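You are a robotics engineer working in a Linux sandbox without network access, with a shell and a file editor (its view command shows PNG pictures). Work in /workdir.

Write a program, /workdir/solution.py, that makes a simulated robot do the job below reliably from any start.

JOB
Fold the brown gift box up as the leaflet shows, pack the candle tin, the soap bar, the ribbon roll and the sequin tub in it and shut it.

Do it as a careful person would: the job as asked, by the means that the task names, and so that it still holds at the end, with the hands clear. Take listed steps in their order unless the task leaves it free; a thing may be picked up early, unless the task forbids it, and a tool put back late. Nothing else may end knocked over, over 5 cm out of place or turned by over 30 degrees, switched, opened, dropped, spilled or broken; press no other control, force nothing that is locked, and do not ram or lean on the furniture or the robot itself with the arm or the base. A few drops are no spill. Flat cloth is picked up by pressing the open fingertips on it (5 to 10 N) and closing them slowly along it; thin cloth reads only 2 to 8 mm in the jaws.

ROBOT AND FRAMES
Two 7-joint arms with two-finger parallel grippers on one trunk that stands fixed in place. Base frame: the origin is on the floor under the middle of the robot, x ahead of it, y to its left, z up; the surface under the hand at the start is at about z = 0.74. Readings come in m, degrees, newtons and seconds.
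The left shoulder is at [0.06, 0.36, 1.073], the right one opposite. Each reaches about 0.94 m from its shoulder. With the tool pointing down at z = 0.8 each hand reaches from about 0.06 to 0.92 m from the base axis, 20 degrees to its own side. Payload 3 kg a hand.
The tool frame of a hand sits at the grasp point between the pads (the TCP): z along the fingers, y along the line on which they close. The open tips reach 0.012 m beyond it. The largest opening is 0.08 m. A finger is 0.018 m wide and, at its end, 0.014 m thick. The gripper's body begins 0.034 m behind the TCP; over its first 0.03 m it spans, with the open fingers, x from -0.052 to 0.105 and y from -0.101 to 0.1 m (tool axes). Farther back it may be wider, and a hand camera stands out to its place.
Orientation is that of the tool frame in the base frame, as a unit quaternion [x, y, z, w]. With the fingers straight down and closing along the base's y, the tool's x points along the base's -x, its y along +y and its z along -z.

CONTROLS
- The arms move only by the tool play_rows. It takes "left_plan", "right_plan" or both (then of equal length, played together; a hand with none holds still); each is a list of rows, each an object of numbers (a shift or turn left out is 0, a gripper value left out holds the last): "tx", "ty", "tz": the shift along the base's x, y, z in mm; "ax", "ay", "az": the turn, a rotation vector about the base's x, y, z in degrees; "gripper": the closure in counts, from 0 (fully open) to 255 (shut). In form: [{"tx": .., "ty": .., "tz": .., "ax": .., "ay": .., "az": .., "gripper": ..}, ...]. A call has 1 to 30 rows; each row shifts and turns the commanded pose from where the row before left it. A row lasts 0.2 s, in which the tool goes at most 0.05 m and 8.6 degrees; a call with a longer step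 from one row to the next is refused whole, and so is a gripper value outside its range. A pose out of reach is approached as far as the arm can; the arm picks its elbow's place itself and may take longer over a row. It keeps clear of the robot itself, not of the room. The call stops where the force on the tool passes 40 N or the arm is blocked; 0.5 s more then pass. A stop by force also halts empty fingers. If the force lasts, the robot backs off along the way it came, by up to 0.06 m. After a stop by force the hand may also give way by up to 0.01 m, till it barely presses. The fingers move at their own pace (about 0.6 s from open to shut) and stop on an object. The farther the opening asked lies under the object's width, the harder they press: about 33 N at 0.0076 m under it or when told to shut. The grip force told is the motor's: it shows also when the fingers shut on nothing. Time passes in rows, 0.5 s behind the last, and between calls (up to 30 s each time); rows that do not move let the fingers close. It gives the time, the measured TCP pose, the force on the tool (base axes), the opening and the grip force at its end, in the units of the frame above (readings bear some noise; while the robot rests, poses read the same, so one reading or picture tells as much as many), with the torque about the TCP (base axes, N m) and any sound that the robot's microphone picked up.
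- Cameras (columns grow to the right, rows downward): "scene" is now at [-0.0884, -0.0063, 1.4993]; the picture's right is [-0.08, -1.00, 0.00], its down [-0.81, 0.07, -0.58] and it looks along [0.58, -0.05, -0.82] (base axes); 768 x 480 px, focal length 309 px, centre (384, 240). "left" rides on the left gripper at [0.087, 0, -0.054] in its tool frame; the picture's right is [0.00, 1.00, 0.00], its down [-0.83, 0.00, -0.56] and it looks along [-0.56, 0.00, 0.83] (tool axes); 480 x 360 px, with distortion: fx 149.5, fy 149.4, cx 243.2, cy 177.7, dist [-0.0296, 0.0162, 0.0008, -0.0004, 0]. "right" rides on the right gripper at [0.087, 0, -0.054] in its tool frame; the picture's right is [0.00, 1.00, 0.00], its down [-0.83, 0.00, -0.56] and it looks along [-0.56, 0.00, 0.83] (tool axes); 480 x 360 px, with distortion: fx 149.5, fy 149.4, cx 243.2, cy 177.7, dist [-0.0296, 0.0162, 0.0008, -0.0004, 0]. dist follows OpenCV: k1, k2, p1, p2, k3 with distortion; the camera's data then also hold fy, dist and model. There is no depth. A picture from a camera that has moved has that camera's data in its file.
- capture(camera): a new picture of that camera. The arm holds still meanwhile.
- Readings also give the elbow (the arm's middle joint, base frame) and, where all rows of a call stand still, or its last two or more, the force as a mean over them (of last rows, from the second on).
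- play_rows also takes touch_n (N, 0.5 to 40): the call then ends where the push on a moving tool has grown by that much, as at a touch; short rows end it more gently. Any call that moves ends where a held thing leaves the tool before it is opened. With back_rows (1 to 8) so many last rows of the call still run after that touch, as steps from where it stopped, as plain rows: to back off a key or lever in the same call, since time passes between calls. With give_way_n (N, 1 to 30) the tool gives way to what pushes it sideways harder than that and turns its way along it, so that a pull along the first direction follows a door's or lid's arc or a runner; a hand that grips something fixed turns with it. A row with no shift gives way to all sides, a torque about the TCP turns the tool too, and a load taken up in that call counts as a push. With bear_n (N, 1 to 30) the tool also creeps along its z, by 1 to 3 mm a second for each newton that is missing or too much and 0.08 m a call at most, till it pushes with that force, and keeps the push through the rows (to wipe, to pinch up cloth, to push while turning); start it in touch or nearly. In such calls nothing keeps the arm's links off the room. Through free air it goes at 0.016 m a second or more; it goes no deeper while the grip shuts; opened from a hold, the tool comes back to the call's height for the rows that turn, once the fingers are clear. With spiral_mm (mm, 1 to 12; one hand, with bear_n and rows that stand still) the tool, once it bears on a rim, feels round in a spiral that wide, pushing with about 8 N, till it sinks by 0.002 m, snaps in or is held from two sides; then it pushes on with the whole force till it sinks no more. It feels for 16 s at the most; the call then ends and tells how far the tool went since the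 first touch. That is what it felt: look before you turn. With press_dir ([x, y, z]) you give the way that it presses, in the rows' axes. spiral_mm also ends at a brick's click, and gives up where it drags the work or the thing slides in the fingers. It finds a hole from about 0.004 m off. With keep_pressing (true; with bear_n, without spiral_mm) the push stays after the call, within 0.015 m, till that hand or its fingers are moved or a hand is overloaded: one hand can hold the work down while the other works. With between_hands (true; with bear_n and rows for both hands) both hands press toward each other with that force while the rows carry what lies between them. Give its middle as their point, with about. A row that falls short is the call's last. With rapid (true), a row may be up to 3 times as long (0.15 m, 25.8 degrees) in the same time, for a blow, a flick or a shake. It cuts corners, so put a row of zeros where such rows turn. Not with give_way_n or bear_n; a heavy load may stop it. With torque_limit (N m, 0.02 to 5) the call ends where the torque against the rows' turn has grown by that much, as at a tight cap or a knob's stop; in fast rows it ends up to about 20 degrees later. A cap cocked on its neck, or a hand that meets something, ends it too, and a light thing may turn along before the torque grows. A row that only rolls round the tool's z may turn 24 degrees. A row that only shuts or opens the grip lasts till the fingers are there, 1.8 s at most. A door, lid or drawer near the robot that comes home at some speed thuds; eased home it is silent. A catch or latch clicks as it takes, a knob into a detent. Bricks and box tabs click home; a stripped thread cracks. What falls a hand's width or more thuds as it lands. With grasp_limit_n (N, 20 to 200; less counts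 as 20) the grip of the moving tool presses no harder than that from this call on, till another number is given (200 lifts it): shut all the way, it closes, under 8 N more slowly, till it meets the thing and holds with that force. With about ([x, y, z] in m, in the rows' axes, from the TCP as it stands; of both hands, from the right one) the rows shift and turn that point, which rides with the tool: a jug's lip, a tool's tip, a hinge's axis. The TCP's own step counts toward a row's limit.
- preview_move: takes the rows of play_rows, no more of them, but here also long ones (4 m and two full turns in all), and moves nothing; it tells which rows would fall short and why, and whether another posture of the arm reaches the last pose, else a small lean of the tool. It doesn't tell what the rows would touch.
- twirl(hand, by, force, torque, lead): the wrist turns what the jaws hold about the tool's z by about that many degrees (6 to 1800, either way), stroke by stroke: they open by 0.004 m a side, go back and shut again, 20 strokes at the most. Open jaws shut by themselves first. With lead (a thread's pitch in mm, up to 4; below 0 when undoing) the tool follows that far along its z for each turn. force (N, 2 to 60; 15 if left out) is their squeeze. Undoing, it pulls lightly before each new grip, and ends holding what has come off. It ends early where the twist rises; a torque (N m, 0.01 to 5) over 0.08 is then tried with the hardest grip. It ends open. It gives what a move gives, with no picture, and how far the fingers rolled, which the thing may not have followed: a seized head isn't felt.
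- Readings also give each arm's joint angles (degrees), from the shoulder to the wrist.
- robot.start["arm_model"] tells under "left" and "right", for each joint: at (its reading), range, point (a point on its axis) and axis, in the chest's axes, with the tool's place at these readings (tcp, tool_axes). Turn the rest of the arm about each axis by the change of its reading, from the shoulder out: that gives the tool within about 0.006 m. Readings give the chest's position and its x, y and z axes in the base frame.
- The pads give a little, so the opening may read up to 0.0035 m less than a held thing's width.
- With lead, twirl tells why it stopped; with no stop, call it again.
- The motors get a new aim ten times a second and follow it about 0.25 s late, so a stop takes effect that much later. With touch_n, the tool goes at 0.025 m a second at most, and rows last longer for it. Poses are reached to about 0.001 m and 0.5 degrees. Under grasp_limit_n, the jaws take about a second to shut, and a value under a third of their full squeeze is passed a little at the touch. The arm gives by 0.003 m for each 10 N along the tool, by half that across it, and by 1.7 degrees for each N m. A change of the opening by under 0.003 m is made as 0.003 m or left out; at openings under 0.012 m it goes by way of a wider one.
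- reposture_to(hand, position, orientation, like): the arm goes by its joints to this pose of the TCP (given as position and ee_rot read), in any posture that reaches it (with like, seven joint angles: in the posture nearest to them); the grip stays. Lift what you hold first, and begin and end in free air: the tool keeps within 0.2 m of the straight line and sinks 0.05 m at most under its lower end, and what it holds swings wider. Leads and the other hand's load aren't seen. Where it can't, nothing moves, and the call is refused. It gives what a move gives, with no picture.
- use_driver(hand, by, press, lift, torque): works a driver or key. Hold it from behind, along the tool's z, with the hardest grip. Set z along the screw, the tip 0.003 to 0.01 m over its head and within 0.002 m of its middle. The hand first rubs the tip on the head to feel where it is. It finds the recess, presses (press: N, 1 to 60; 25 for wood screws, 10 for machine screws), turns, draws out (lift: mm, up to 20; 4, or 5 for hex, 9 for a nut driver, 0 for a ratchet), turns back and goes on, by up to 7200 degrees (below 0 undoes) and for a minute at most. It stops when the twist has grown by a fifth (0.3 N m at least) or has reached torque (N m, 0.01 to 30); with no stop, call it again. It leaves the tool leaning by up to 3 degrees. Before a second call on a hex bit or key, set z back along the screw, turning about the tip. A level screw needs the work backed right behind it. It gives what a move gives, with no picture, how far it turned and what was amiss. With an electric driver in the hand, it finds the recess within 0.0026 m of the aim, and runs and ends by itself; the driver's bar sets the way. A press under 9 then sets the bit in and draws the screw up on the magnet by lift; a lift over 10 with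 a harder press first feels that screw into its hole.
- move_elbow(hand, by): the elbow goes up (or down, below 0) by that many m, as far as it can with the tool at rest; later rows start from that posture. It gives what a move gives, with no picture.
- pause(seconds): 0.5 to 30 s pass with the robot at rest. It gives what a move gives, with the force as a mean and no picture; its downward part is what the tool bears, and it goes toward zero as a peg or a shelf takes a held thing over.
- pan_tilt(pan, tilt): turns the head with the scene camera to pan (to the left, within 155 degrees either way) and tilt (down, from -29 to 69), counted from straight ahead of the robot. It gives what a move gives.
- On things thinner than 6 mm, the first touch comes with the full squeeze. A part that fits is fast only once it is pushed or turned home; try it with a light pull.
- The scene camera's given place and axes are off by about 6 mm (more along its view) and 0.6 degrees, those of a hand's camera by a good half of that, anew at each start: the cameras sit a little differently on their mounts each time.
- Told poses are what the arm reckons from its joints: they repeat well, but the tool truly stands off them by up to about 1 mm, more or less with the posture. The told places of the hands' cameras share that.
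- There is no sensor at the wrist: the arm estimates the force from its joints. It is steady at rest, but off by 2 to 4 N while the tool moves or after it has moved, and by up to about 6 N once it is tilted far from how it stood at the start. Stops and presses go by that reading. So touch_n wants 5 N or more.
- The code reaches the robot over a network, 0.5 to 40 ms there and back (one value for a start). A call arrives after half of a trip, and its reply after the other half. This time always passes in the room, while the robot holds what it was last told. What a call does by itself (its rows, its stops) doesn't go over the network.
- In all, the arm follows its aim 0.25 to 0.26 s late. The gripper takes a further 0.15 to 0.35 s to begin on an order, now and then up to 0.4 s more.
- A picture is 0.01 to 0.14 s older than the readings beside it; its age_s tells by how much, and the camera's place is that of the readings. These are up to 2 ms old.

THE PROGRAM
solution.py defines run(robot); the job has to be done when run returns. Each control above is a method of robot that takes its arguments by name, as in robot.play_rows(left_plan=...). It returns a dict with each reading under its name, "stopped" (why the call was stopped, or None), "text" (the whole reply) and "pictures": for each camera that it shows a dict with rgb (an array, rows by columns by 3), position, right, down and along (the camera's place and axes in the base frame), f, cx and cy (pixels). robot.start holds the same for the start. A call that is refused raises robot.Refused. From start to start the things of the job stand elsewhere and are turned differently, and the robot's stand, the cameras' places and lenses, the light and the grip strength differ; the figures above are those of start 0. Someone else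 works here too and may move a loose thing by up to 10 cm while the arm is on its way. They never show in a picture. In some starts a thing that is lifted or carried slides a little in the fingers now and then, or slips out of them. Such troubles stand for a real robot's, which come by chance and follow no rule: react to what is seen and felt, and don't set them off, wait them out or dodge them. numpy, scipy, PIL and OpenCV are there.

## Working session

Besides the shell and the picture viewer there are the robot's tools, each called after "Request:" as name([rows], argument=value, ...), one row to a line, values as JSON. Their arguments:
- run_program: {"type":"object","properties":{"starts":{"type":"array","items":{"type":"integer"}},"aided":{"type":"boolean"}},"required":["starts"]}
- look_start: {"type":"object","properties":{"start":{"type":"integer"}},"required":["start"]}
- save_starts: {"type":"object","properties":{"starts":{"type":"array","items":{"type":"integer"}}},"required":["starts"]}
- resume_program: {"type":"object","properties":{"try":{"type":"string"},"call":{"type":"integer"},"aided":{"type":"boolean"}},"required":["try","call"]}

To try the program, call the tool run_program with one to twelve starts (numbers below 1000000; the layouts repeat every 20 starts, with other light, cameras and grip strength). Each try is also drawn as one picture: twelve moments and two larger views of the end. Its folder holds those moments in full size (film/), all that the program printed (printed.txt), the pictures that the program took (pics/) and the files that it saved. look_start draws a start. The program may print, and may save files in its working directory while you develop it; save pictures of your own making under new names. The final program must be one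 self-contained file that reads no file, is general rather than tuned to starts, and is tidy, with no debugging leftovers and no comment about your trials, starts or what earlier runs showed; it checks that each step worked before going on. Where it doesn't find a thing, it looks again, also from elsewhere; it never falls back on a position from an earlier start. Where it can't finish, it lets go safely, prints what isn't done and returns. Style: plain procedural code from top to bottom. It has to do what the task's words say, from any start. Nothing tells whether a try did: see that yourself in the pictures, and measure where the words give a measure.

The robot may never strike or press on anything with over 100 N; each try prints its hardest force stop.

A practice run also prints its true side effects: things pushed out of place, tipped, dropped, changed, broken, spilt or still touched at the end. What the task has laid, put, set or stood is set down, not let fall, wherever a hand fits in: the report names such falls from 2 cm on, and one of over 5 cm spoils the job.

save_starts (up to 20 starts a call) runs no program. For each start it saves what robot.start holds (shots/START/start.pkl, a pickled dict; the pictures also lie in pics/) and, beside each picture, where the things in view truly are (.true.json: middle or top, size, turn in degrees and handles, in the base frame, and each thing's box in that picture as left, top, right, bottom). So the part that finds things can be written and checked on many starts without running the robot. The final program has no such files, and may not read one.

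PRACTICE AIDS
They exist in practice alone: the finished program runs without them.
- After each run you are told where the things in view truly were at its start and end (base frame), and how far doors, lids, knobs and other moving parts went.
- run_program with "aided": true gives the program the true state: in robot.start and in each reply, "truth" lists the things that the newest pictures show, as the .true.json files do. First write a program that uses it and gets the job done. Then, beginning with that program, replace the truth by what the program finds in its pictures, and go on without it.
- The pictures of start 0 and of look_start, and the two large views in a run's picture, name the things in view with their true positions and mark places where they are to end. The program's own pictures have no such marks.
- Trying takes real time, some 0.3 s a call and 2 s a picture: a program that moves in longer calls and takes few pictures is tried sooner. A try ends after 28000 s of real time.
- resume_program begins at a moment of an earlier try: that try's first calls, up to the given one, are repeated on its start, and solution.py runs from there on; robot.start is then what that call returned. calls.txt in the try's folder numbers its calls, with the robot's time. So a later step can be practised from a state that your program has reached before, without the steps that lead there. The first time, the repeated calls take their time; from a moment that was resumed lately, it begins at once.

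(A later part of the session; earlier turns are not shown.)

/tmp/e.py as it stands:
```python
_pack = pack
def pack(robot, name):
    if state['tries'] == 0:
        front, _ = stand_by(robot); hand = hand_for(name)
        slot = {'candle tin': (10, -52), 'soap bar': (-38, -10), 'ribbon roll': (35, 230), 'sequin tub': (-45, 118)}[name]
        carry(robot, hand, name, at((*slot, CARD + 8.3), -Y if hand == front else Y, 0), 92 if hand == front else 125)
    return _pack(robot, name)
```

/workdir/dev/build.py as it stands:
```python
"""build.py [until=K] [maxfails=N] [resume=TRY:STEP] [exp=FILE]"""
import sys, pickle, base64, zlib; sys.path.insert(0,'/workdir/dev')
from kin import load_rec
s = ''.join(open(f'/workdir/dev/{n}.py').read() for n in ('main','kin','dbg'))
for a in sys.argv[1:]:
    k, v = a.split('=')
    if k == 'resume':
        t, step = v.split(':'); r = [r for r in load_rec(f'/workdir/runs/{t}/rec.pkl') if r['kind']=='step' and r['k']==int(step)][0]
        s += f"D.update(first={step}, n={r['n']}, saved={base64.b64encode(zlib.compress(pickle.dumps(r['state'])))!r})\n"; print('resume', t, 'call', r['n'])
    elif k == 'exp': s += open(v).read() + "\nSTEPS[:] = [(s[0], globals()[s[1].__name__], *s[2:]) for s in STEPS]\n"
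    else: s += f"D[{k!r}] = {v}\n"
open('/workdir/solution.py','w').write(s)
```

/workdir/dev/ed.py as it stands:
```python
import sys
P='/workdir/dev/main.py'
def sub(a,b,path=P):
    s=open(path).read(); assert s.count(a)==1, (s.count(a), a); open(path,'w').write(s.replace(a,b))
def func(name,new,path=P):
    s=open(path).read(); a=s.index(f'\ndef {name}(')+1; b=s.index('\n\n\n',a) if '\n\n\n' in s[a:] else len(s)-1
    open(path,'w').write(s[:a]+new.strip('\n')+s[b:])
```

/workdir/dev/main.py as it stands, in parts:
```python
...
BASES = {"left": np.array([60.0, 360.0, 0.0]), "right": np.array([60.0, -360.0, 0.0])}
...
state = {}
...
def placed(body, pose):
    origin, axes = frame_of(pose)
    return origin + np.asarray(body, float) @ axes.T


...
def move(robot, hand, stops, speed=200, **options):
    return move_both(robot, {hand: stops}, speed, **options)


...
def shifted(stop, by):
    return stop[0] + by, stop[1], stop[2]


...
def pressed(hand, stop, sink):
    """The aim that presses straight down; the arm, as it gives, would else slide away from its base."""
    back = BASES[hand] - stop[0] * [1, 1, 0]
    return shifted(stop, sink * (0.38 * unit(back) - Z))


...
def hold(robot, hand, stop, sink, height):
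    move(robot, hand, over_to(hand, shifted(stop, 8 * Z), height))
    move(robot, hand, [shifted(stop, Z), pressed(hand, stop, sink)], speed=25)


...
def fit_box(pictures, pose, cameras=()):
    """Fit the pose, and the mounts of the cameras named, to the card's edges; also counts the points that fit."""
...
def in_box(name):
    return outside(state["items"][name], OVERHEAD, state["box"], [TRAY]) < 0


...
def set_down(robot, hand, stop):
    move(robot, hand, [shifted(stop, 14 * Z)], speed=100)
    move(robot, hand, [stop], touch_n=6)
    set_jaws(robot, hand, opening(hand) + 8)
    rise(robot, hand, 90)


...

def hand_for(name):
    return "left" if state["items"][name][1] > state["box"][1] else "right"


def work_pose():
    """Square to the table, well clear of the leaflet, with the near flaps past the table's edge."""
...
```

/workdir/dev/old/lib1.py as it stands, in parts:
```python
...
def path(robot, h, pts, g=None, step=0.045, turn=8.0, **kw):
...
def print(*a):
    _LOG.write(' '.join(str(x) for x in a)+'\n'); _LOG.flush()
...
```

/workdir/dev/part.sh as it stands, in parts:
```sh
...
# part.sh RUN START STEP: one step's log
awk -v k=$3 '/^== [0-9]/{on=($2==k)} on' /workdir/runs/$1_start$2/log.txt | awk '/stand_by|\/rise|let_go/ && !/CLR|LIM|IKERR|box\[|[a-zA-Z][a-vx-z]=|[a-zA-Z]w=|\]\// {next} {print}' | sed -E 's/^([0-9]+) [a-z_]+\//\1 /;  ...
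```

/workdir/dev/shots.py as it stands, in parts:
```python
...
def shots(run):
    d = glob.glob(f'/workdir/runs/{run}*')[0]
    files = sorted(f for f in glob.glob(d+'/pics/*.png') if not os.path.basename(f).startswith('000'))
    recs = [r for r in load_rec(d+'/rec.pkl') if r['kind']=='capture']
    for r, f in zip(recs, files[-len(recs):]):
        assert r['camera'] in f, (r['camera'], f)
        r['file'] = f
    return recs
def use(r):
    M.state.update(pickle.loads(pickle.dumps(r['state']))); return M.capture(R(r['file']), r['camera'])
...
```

Request:
resume_program(try="079_start31", call=378, aided=true)

```text
start 31: the program ran to its end; ended at 957 s after 167 calls; force stops 1, the hardest at 40 N; side effects: none; picture: runs/080_start31/film.png
truly, at the start (base frame, m): brown gift box middle [0.521, -0.112, 0.741], turned 32.0 degrees; candle tin middle [0.46, -0.518, 0.753], turned 157.0 degrees; brown gift box inside top [0.52, -0.11, 0.743], turned 32.0 degrees; soap bar middle [0.676, -0.455, 0.752], turned 164.0 degrees; ribbon roll middle [0.44, 0.31, 0.75], turned -109.0 degrees; sequin tub middle [0.671, 0.215, 0.752], turned 10.0 degrees; brown gift box left front ear middle [0.479, -0.277, 0.741], turned to -0.0 degrees (shut 90.0, open 0.0); brown gift box inner wall middle [0.615, -0.262, 0.741], turned to -0.0 degrees (shut 90.0, open 0.0); brown gift box wall top middle [0.599, -0.237, 0.741], turned to -0.0 degrees (shut 90.0, open 0.0); brown gift box front wall middle [0.583, -0.212, 0.741], turned to -0.0 degrees (shut 90.0, open 0.0); brown gift box right back ear middle [0.563, 0.053, 0.741], turned to 0.0 degrees (shut 90.0, open 0.0); brown gift box right lid wing middle [0.492, 0.147, 0.741], turned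 to 0.0 degrees (shut 90.0, open 0.0); brown gift box left side middle [0.416, -0.177, 0.741], turned to 0.0 degrees (shut 90.0, open 0.0); brown gift box right side middle [0.625, -0.047, 0.741], turned to 0.0 degrees (shut 90.0, open 0.0); brown gift box back wall middle [0.458, -0.011, 0.741], turned to -0.0 degrees (shut 90.0, open 0.0); brown gift box right front ear middle [0.687, -0.146, 0.741], turned to -0.0 degrees (shut 90.0, open 0.0)
truly, at the end (base frame, m): brown gift box middle [0.448, -0.022, 0.741], turned 2.0 degrees; candle tin middle [0.46, -0.073, 0.756], turned 158.0 degrees; brown gift box inside top [0.448, -0.02, 0.743], turned 2.0 degrees; soap bar middle [0.676, -0.455, 0.752], turned 164.0 degrees; ribbon roll middle [0.441, 0.502, 0.75], turned -109.0 degrees; sequin tub middle [0.674, 0.502, 0.752], turned 10.0 degrees; brown gift box wall top middle [0.451, -0.111, 0.795], turned to 90.4 degrees (shut 90.0, open 0.0); brown gift box inner wall middle [0.451, -0.107, 0.768], turned to 88.9 degrees (shut 90.0, open 0.0); brown gift box front wall middle [0.451, -0.114, 0.768], turned to 89.5 degrees (shut 90.0, open 0.0); brown gift box left front ear middle [0.384, -0.113, 0.768], turned to 89.6 degrees (shut 90.0, open 0.0); brown gift box right side middle [0.544, -0.019, 0.768], turned to 90.7 degrees (shut 90.0, open 0.0); brown gift box left side middle [0.351, -0.025, 0.768], turned to 90.2 degrees (shut 90.0, open 0.0); brown gift box right back ear middle [0.512, 0.068, 0.768], turned to 90.4 degrees (shut 90.0, open 0.0); brown gift box left back ear middle [0.378, 0.064, 0.768], turned to 90.0 degrees (shut 90.0, open 0.0); brown gift box back wall middle [0.444, 0.096, 0.742], turned to 0.8 degrees (shut 90.0, open 0.0);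 brown gift box lid flap middle [0.437, 0.299, 0.767], turned to 79.3 degrees (shut 90.0, open 0.0)
truly, parts that move: brown gift box left front ear turns from 90 (shut) to 0 (open) degrees: -0 at the start, -68.6 to 157.4 on the way, 89.6 at the end; brown gift box inner wall turns from 90 (shut) to 0 (open) degrees: -0 at the start, -0 to 100.3 on the way, 88.9 at the end; brown gift box wall top turns from 90 (shut) to 0 (open) degrees: -0 at the start, -0 to 97.5 on the way, 90.4 at the end; brown gift box front wall turns from 90 (shut) to 0 (open) degrees: -0 at the start, -0 to 89.8 on the way, 89.5 at the end; brown gift box right back ear turns from 90 (shut) to 0 (open) degrees: 0 at the start, -69.2 to 159.1 on the way, 90.4 at the end; brown gift box right lid wing turns from 90 (shut) to 0 (open) degrees: 0 at the start, 0 to 160.7 on the way, 90 at the end; brown gift box left side turns from 90 (shut) to 0 (open) degrees: 0 at the start, 0 to 157.9 on the way, 90.2 at the end; brown gift box right side turns from 90 (shut) to 0 (open) degrees: 0 at the start, 0 to 158.1 on the way, 90.7 at the end
```

```bash
cd /workdir && dev/brief.sh | cut -c1-200; grep -E "^==|set_down|spot" runs/080*/log.txt | grep -E "^==|\]/|err" | sed -E 's/ \|.*//; s/ t=[0-9]+//' | cut -c1-130 | awk '!/spot/ || /err \[(-?([3-9]|[1-9][0-9])\.|[^ ]* -?([3-9]|[1-9][0-9])\.)/'
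```

```text
## 080_start31
== 15 pack candle tin
   394 set_down t=776 r [9.4 -53.7 23.9] F[0.2 0.1 -1.2] w=53.0 cand[9.2 -53.1 16.0]/0 | r[15 29 16 136 -25 18 -38]
   !! ['stopped in row 1 (right hand): the force on the tool passed its limit at 40 N (the readings are from after the stop); the commanded pose is now
   spot candle tin False
   spot candle tin False
   spot candle tin False
   == FAILED
   spot candle tin False
   spot candle tin False
   == FAILED
   spot candle tin False
   spot candle tin False
   spot candle tin False
   == FAILED
   spot candle tin False
   spot candle tin False
   == FAILED
== end {top: 90.4, in: 88.9, fw: 89.5, Rfe: 89.6, Lfe: 89.6, Rs: 90.7, Ls: 90.2, Rbe: 90.4, Lbe: 90.0, bw: 0.8, flap: 79.3} shares CLR {}
== 15 pack candle tin
393 carry/set_down r [9.3 -53.2 36.8] F[-0.2 -0.7 -3.0] w=52.7 cand[9.2 -52.1 29.0]/0
394 carry/set_down r [9.4 -53.7 23.9] F[0.2 0.1 -1.2] w=53.0 cand[9.2 -53.1 16.0]/0
396 carry/set_down r [9.9 -52.1 23.9] F[0.2 -0.0 -2.1] w=52.7 cand[10.3 -51.1 16.0]/0
  spot candle tin True [460.2 -69.9 179.5] err [0.2 3.1]
  spot candle tin True [461.2 -78.4 60.5] err [1.2 -5.4]
  spot candle tin True [460.4 -69.2 182.1] err [0.4 3.8]
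  spot candle tin True [461.1 -78.2 59.5] err [1.1 -5.2]
  spot candle tin True [460.3 -69.2 183.7] err [0.3 3.8]
  spot candle tin True [461.1 -78.3 58.2] err [1.1 -5.3]
== FAILED
== 15 pack candle tin
  spot candle tin True [460.1 -68.9 178.1] err [0.1 4.1]
  spot candle tin True [461.0 -78.4 57.6] err [1.0 -5.4]
  spot candle tin True [460.2 -69.6 182.6] err [0.2 3.4]
  spot candle tin True [460.9 -78.5 59.3] err [0.9 -5.5]
  spot candle tin True [460.3 -69.8 183.4] err [0.3 3.2]
== FAILED
== 15 pack candle tin
  spot candle tin True [460.9 -78.3 62.5] err [0.9 -5.3]
  spot candle tin True [460.2 -69.0 181.7] err [0.2 4.0]
  spot candle tin True [461.0 -78.3 61.2] err [1.0 -5.3]
  spot candle tin True [460.3 -69.6 -1.2] err [0.3 3.4]
  spot candle tin True [461.1 -78.3 61.8] err [1.1 -5.3]
== FAILED
== 15 pack candle tin
  spot candle tin True [460.1 -69.2 181.1] err [0.1 3.8]
  spot candle tin True [461.4 -78.4 60.5] err [1.4 -5.4]
  spot candle tin True [460.3 -69.1 183.9] err [0.3 3.9]
  spot candle tin True [461.4 -78.4 61.8] err [1.4 -5.4]
  spot candle tin True [460.5 -69.4 177.6] err [0.5 3.6]
== FAILED
== end {'top': 90.4, 'in': 88.9, 'fw': 89.5, 'Rfe': 89.6, 'Lfe': 89.6, 'Rs': 90.7, 'Ls': 90.2, 'Rbe': 90.4, 'Lbe': 90.0, 'bw': 0.8
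```

```bash
cd /workdir && dev/py - <<'E'
from ed import *
func('hand_for','''
def hand_for(name):
    """The nearer hand; in the box the farther one, whose camera has no wall in its way."""
    return "left" if (state["items"][name][1] > state["box"][1]) != in_box(name) else "right"
''')
sub("    move(robot, hand, [stop], touch_n=6)\n","    move(robot, hand, [stop], speed=10, touch_n=6)\n")
sub("[shifted(stop, Z), pressed(hand, stop, sink)], speed=25)","[shifted(stop, Z), pressed(hand, stop, sink)], speed=12)")
E
python3 dev/build.py maxfails=4 resume=079_start31:15 exp=/tmp/e.py until=18
```

```text
resume 079_start31 call 378
```

Request:
resume_program(try="079_start31", call=378, aided=true)

```text
start 31: the program ran to its end; ended at 991 s after 191 calls; force stops 0; side effects: none; picture: runs/081_start31/film.png
truly, at the start (base frame, m): brown gift box middle [0.521, -0.112, 0.741], turned 32.0 degrees; candle tin middle [0.46, -0.518, 0.753], turned 157.0 degrees; brown gift box inside top [0.52, -0.11, 0.743], turned 32.0 degrees; soap bar middle [0.676, -0.455, 0.752], turned 164.0 degrees; ribbon roll middle [0.44, 0.31, 0.75], turned -109.0 degrees; sequin tub middle [0.671, 0.215, 0.752], turned 10.0 degrees; brown gift box left front ear middle [0.479, -0.277, 0.741], turned to -0.0 degrees (shut 90.0, open 0.0); brown gift box inner wall middle [0.615, -0.262, 0.741], turned to -0.0 degrees (shut 90.0, open 0.0); brown gift box wall top middle [0.599, -0.237, 0.741], turned to -0.0 degrees (shut 90.0, open 0.0); brown gift box front wall middle [0.583, -0.212, 0.741], turned to -0.0 degrees (shut 90.0, open 0.0); brown gift box right back ear middle [0.563, 0.053, 0.741], turned to 0.0 degrees (shut 90.0, open 0.0); brown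 gift box right lid wing middle [0.492, 0.147, 0.741], turned to 0.0 degrees (shut 90.0, open 0.0); brown gift box left side middle [0.416, -0.177, 0.741], turned to 0.0 degrees (shut 90.0, open 0.0); brown gift box right side middle [0.625, -0.047, 0.741], turned to 0.0 degrees (shut 90.0, open 0.0); brown gift box back wall middle [0.458, -0.011, 0.741], turned to -0.0 degrees (shut 90.0, open 0.0); brown gift box right front ear middle [0.687, -0.146, 0.741], turned to -0.0 degrees (shut 90.0, open 0.0)
truly, at the end (base frame, m): brown gift box middle [0.448, -0.022, 0.741], turned 2.0 degrees; candle tin middle [0.481, 0.021, 0.756], turned 161.0 degrees; brown gift box inside top [0.448, -0.02, 0.743], turned 2.0 degrees; soap bar middle [0.409, 0.017, 0.755], turned -88.0 degrees; ribbon roll middle [0.482, -0.047, 0.753], turned -165.0 degrees; sequin tub middle [0.411, -0.047, 0.755], turned 13.0 degrees; brown gift box wall top middle [0.451, -0.111, 0.795], turned to 90.4 degrees (shut 90.0, open 0.0); brown gift box front wall middle [0.451, -0.114, 0.768], turned to 89.5 degrees (shut 90.0, open 0.0); brown gift box lid flap middle [0.437, 0.299, 0.763], turned to 79.3 degrees (shut 90.0, open 0.0); brown gift box inner wall middle [0.451, -0.107, 0.768], turned to 88.9 degrees (shut 90.0, open 0.0); brown gift box right lid wing middle [0.532, 0.216, 0.762], turned to 90.0 degrees (shut 90.0, open 0.0); brown gift box lid middle [0.44, 0.209, 0.742], turned to 0.0 degrees (shut 90.0, open 0.0); brown gift box left lid wing middle [0.348, 0.209, 0.762], turned to 89.5 degrees (shut 90.0, open 0.0); brown gift box right side middle [0.544, -0.019, 0.768], turned to 90.7 degrees (shut 90.0, open 0.0); brown gift box left side middle [0.351, -0.025, 0.768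], turned to 90.2 degrees (shut 90.0, open 0.0); brown gift box back wall middle [0.444, 0.096, 0.741], turned to 0.0 degrees (shut 90.0, open 0.0)
truly, parts that move: brown gift box left front ear turns from 90 (shut) to 0 (open) degrees: -0 at the start, -0 to 89.6 on the way, 89.6 at the end; brown gift box inner wall turns from 90 (shut) to 0 (open) degrees: -0 at the start, -0 to 88.9 on the way, 88.9 at the end; brown gift box wall top turns from 90 (shut) to 0 (open) degrees: -0 at the start, -0 to 90.4 on the way, 90.4 at the end; brown gift box front wall turns from 90 (shut) to 0 (open) degrees: -0 at the start, -0 to 89.5 on the way, 89.5 at the end; brown gift box right back ear turns from 90 (shut) to 0 (open) degrees: 0 at the start, 0 to 90.4 on the way, 90.4 at the end; brown gift box right lid wing turns from 90 (shut) to 0 (open) degrees: 0 at the start, 0 to 90 on the way, 90 at the end; brown gift box left side turns from 90 (shut) to 0 (open) degrees: 0 at the start, 0 to 90.2 on the way, 90.2 at the end; brown gift box right side turns from 90 (shut) to 0 (open) degrees: 0 at the start, 0 to 90.7 on the way, 90.7 at the end
```

```bash
cd /workdir && dev/brief.sh | cut -c1-200; grep -E "^==|set_down|spot" runs/081*/log.txt | grep -E "^==|\]/|err" | sed -E 's/ \|.*//; s/ t=[0-9]+//' | cut -c1-130 | awk '!/spot/ || /err \[(-?([5-9]|[1-9][0-9])\.|[^ ]* -?([5-9]|[1-9][0-9])\.)/'
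```

```text
## 081_start31
== end {top: 90.4, fw: 89.5, flap: 79.3, in: 88.9, Rw: 90.0, lid: 0.0, Lw: 89.5, Rs: 90.7, Ls: 90.2, bw: 0.0} shares CLR {}
== 15 pack candle tin
393 carry/set_down r [9.3 -51.5 36.1] F[0.1 -0.6 -2.9] w=53.5 cand[9.1 -51.2 29.0]/0
394 carry/set_down r [9.4 -50.9 23.1] F[0.8 0.6 1.1] w=53.5 cand[9.1 -51.2 16.0]/0
413 carry/set_down l [34.8 37.7 37.4] F[0.8 0.2 0.2] w=53.5 cand[35.4 42.0 30.0]/0
414 carry/set_down l [34.7 37.9 23.2] F[0.6 -0.4 1.6] w=53.5 cand[34.4 42.0 16.0]/0
== 16 pack soap bar
440 carry/set_down r [-38.8 -9.9 36.5] F[-0.6 0.0 -2.2] w=43.7 soap[-39.3 -7.7 29.0]/0
441 carry/set_down r [-38.9 -10.1 23.0] F[-0.8 -0.1 -1.2] w=43.7 soap[-39.3 -7.7 15.0]/0
460 carry/set_down l [-37.7 37.7 37.5] F[-0.2 0.0 -0.3] w=43.7 soap[-37.8 41.3 29.0]/0
461 carry/set_down l [-38.0 37.4 23.7] F[0.4 0.5 -0.4] w=43.7 soap[-37.8 40.3 15.0]/0
== 17 pack ribbon roll
487 carry/set_down l [35.3 229.4 36.6] F[0.2 1.1 -0.2] w=41.3 ribb[34.8 230.1 26.0]/0
488 carry/set_down l [35.0 229.7 23.2] F[0.7 -0.0 0.5] w=41.3 ribb[34.8 230.1 13.0]/0
507 carry/set_down l [33.1 -30.6 37.1] F[0.3 -0.1 -0.6] w=40.8 ribb[33.2 -27.1 29.0]/0
508 carry/set_down l [33.3 -29.8 23.0] F[-0.1 -1.2 0.2] w=40.8 ribb[33.2 -26.1 15.0]/0
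== 18 pack sequin tub
534 carry/set_down l [-45.4 117.2 36.7] F[-0.4 0.0 -0.3] w=42.5 sequ[-44.9 117.8 29.0]/0
535 carry/set_down l [-45.1 117.5 23.5] F[0.8 -1.2 1.1] w=42.5 sequ[-44.9 118.8 16.0]/0
  spot sequin tub True [398.8 89.6 74.9] err [-0.2 -5.4]
  spot sequin tub True [398.6 89.5 88.9] err [-0.4 -5.5]
  spot sequin tub True [398.3 88.5 56.5] err [-0.7 -6.5]
554 carry/set_down l [-38.2 -30.2 37.3] F[0.5 -0.8 0.1] w=43.2 sequ[-37.7 -23.5 33.0]/0
555 carry/set_down l [-38.3 -30.4 23.0] F[1.8 -0.2 0.4] w=43.2 sequ[-38.7 -23.4 18.0]/0
556 set_down/set_jaws l [-38.3 -30.4 23.1] F[1.9 -0.2 0.7] w=51.2 sequ[-37.7 -23.5 15.0]/0
== end {'top': 90.4, 'fw': 89.5, 'flap': 79.3, 'in': 88.9, 'Rw': 90.0, 'lid': 0.0, 'Lw': 89.5, 'Rs': 90.7, 'Ls': 90.2, 'bw': 0.0}
```

```bash
cd /workdir && cat > /tmp/v.py <<'E'
from shots import *
from main import *
for d in sorted(glob.glob('/workdir/runs/07[79]*'))+glob.glob('/workdir/runs/064*'):
    R_=shots(os.path.basename(d)); st=[r for r in R_ if 'box' in r['state'] and r['state']['mount']][0]['state']
    P=[use(dict(r,state=st)) for r in R_[:8]]; out=[]
    for p0 in (st['box'], np.array([*placed((0,160,0),st['box'])[:2], st['box'][2]+180]), np.array([*placed((0,110,0),st['box'])[:2], st['box'][2]+180])):
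        state['mount']={}
        pose,c1=fit_box(P[1:2],p0); pose,c2=fit_box(P[1:3]+P[4:],pose,list(BASES)); out+=[c1,c2]
    print(d[-7:],*out,end='; ')
E
dev/py /tmp/v.py; python3 -m pyflakes dev/main.py 2>&1 | head; awk 'length>125' dev/main.py | wc -l; wc -l dev/main.py
```

```text
_start1 544 4800 289 1566 170 1105; _start5 780 3687 250 1530 136 823; _start6 1166 5251 465 1855 264 1323; _start9 761 5227 305 1573 279 1234; start23 1145 5309 390 1635 252 1181; start31 488 4583 297 1508 190 1203; start33 941 5193 277 1766 203 1104; start35 945 6104 305 1975 241 1326; start36 1107 5411 355 1707 252 1181; start38 925 4175 359 1552 212 1079; start39 693 5663 290 1625 204 1193; _start8 320 1838 172 1061 182 1122; 
python3.13: No module named pyflakes
4
988 dev/main.py
```

```bash
cd /workdir && cp dev/main.py solution.py && python3 -c "import solution" && grep -nE "open\(|truth|pickle|print\(" solution.py
```

```text
986:            print(f"Could not {words}: {reason}. Not done:", "; ".join(rest[0] for rest in STEPS[number:]))
988:    print("The box is folded, packed and shut.")
```

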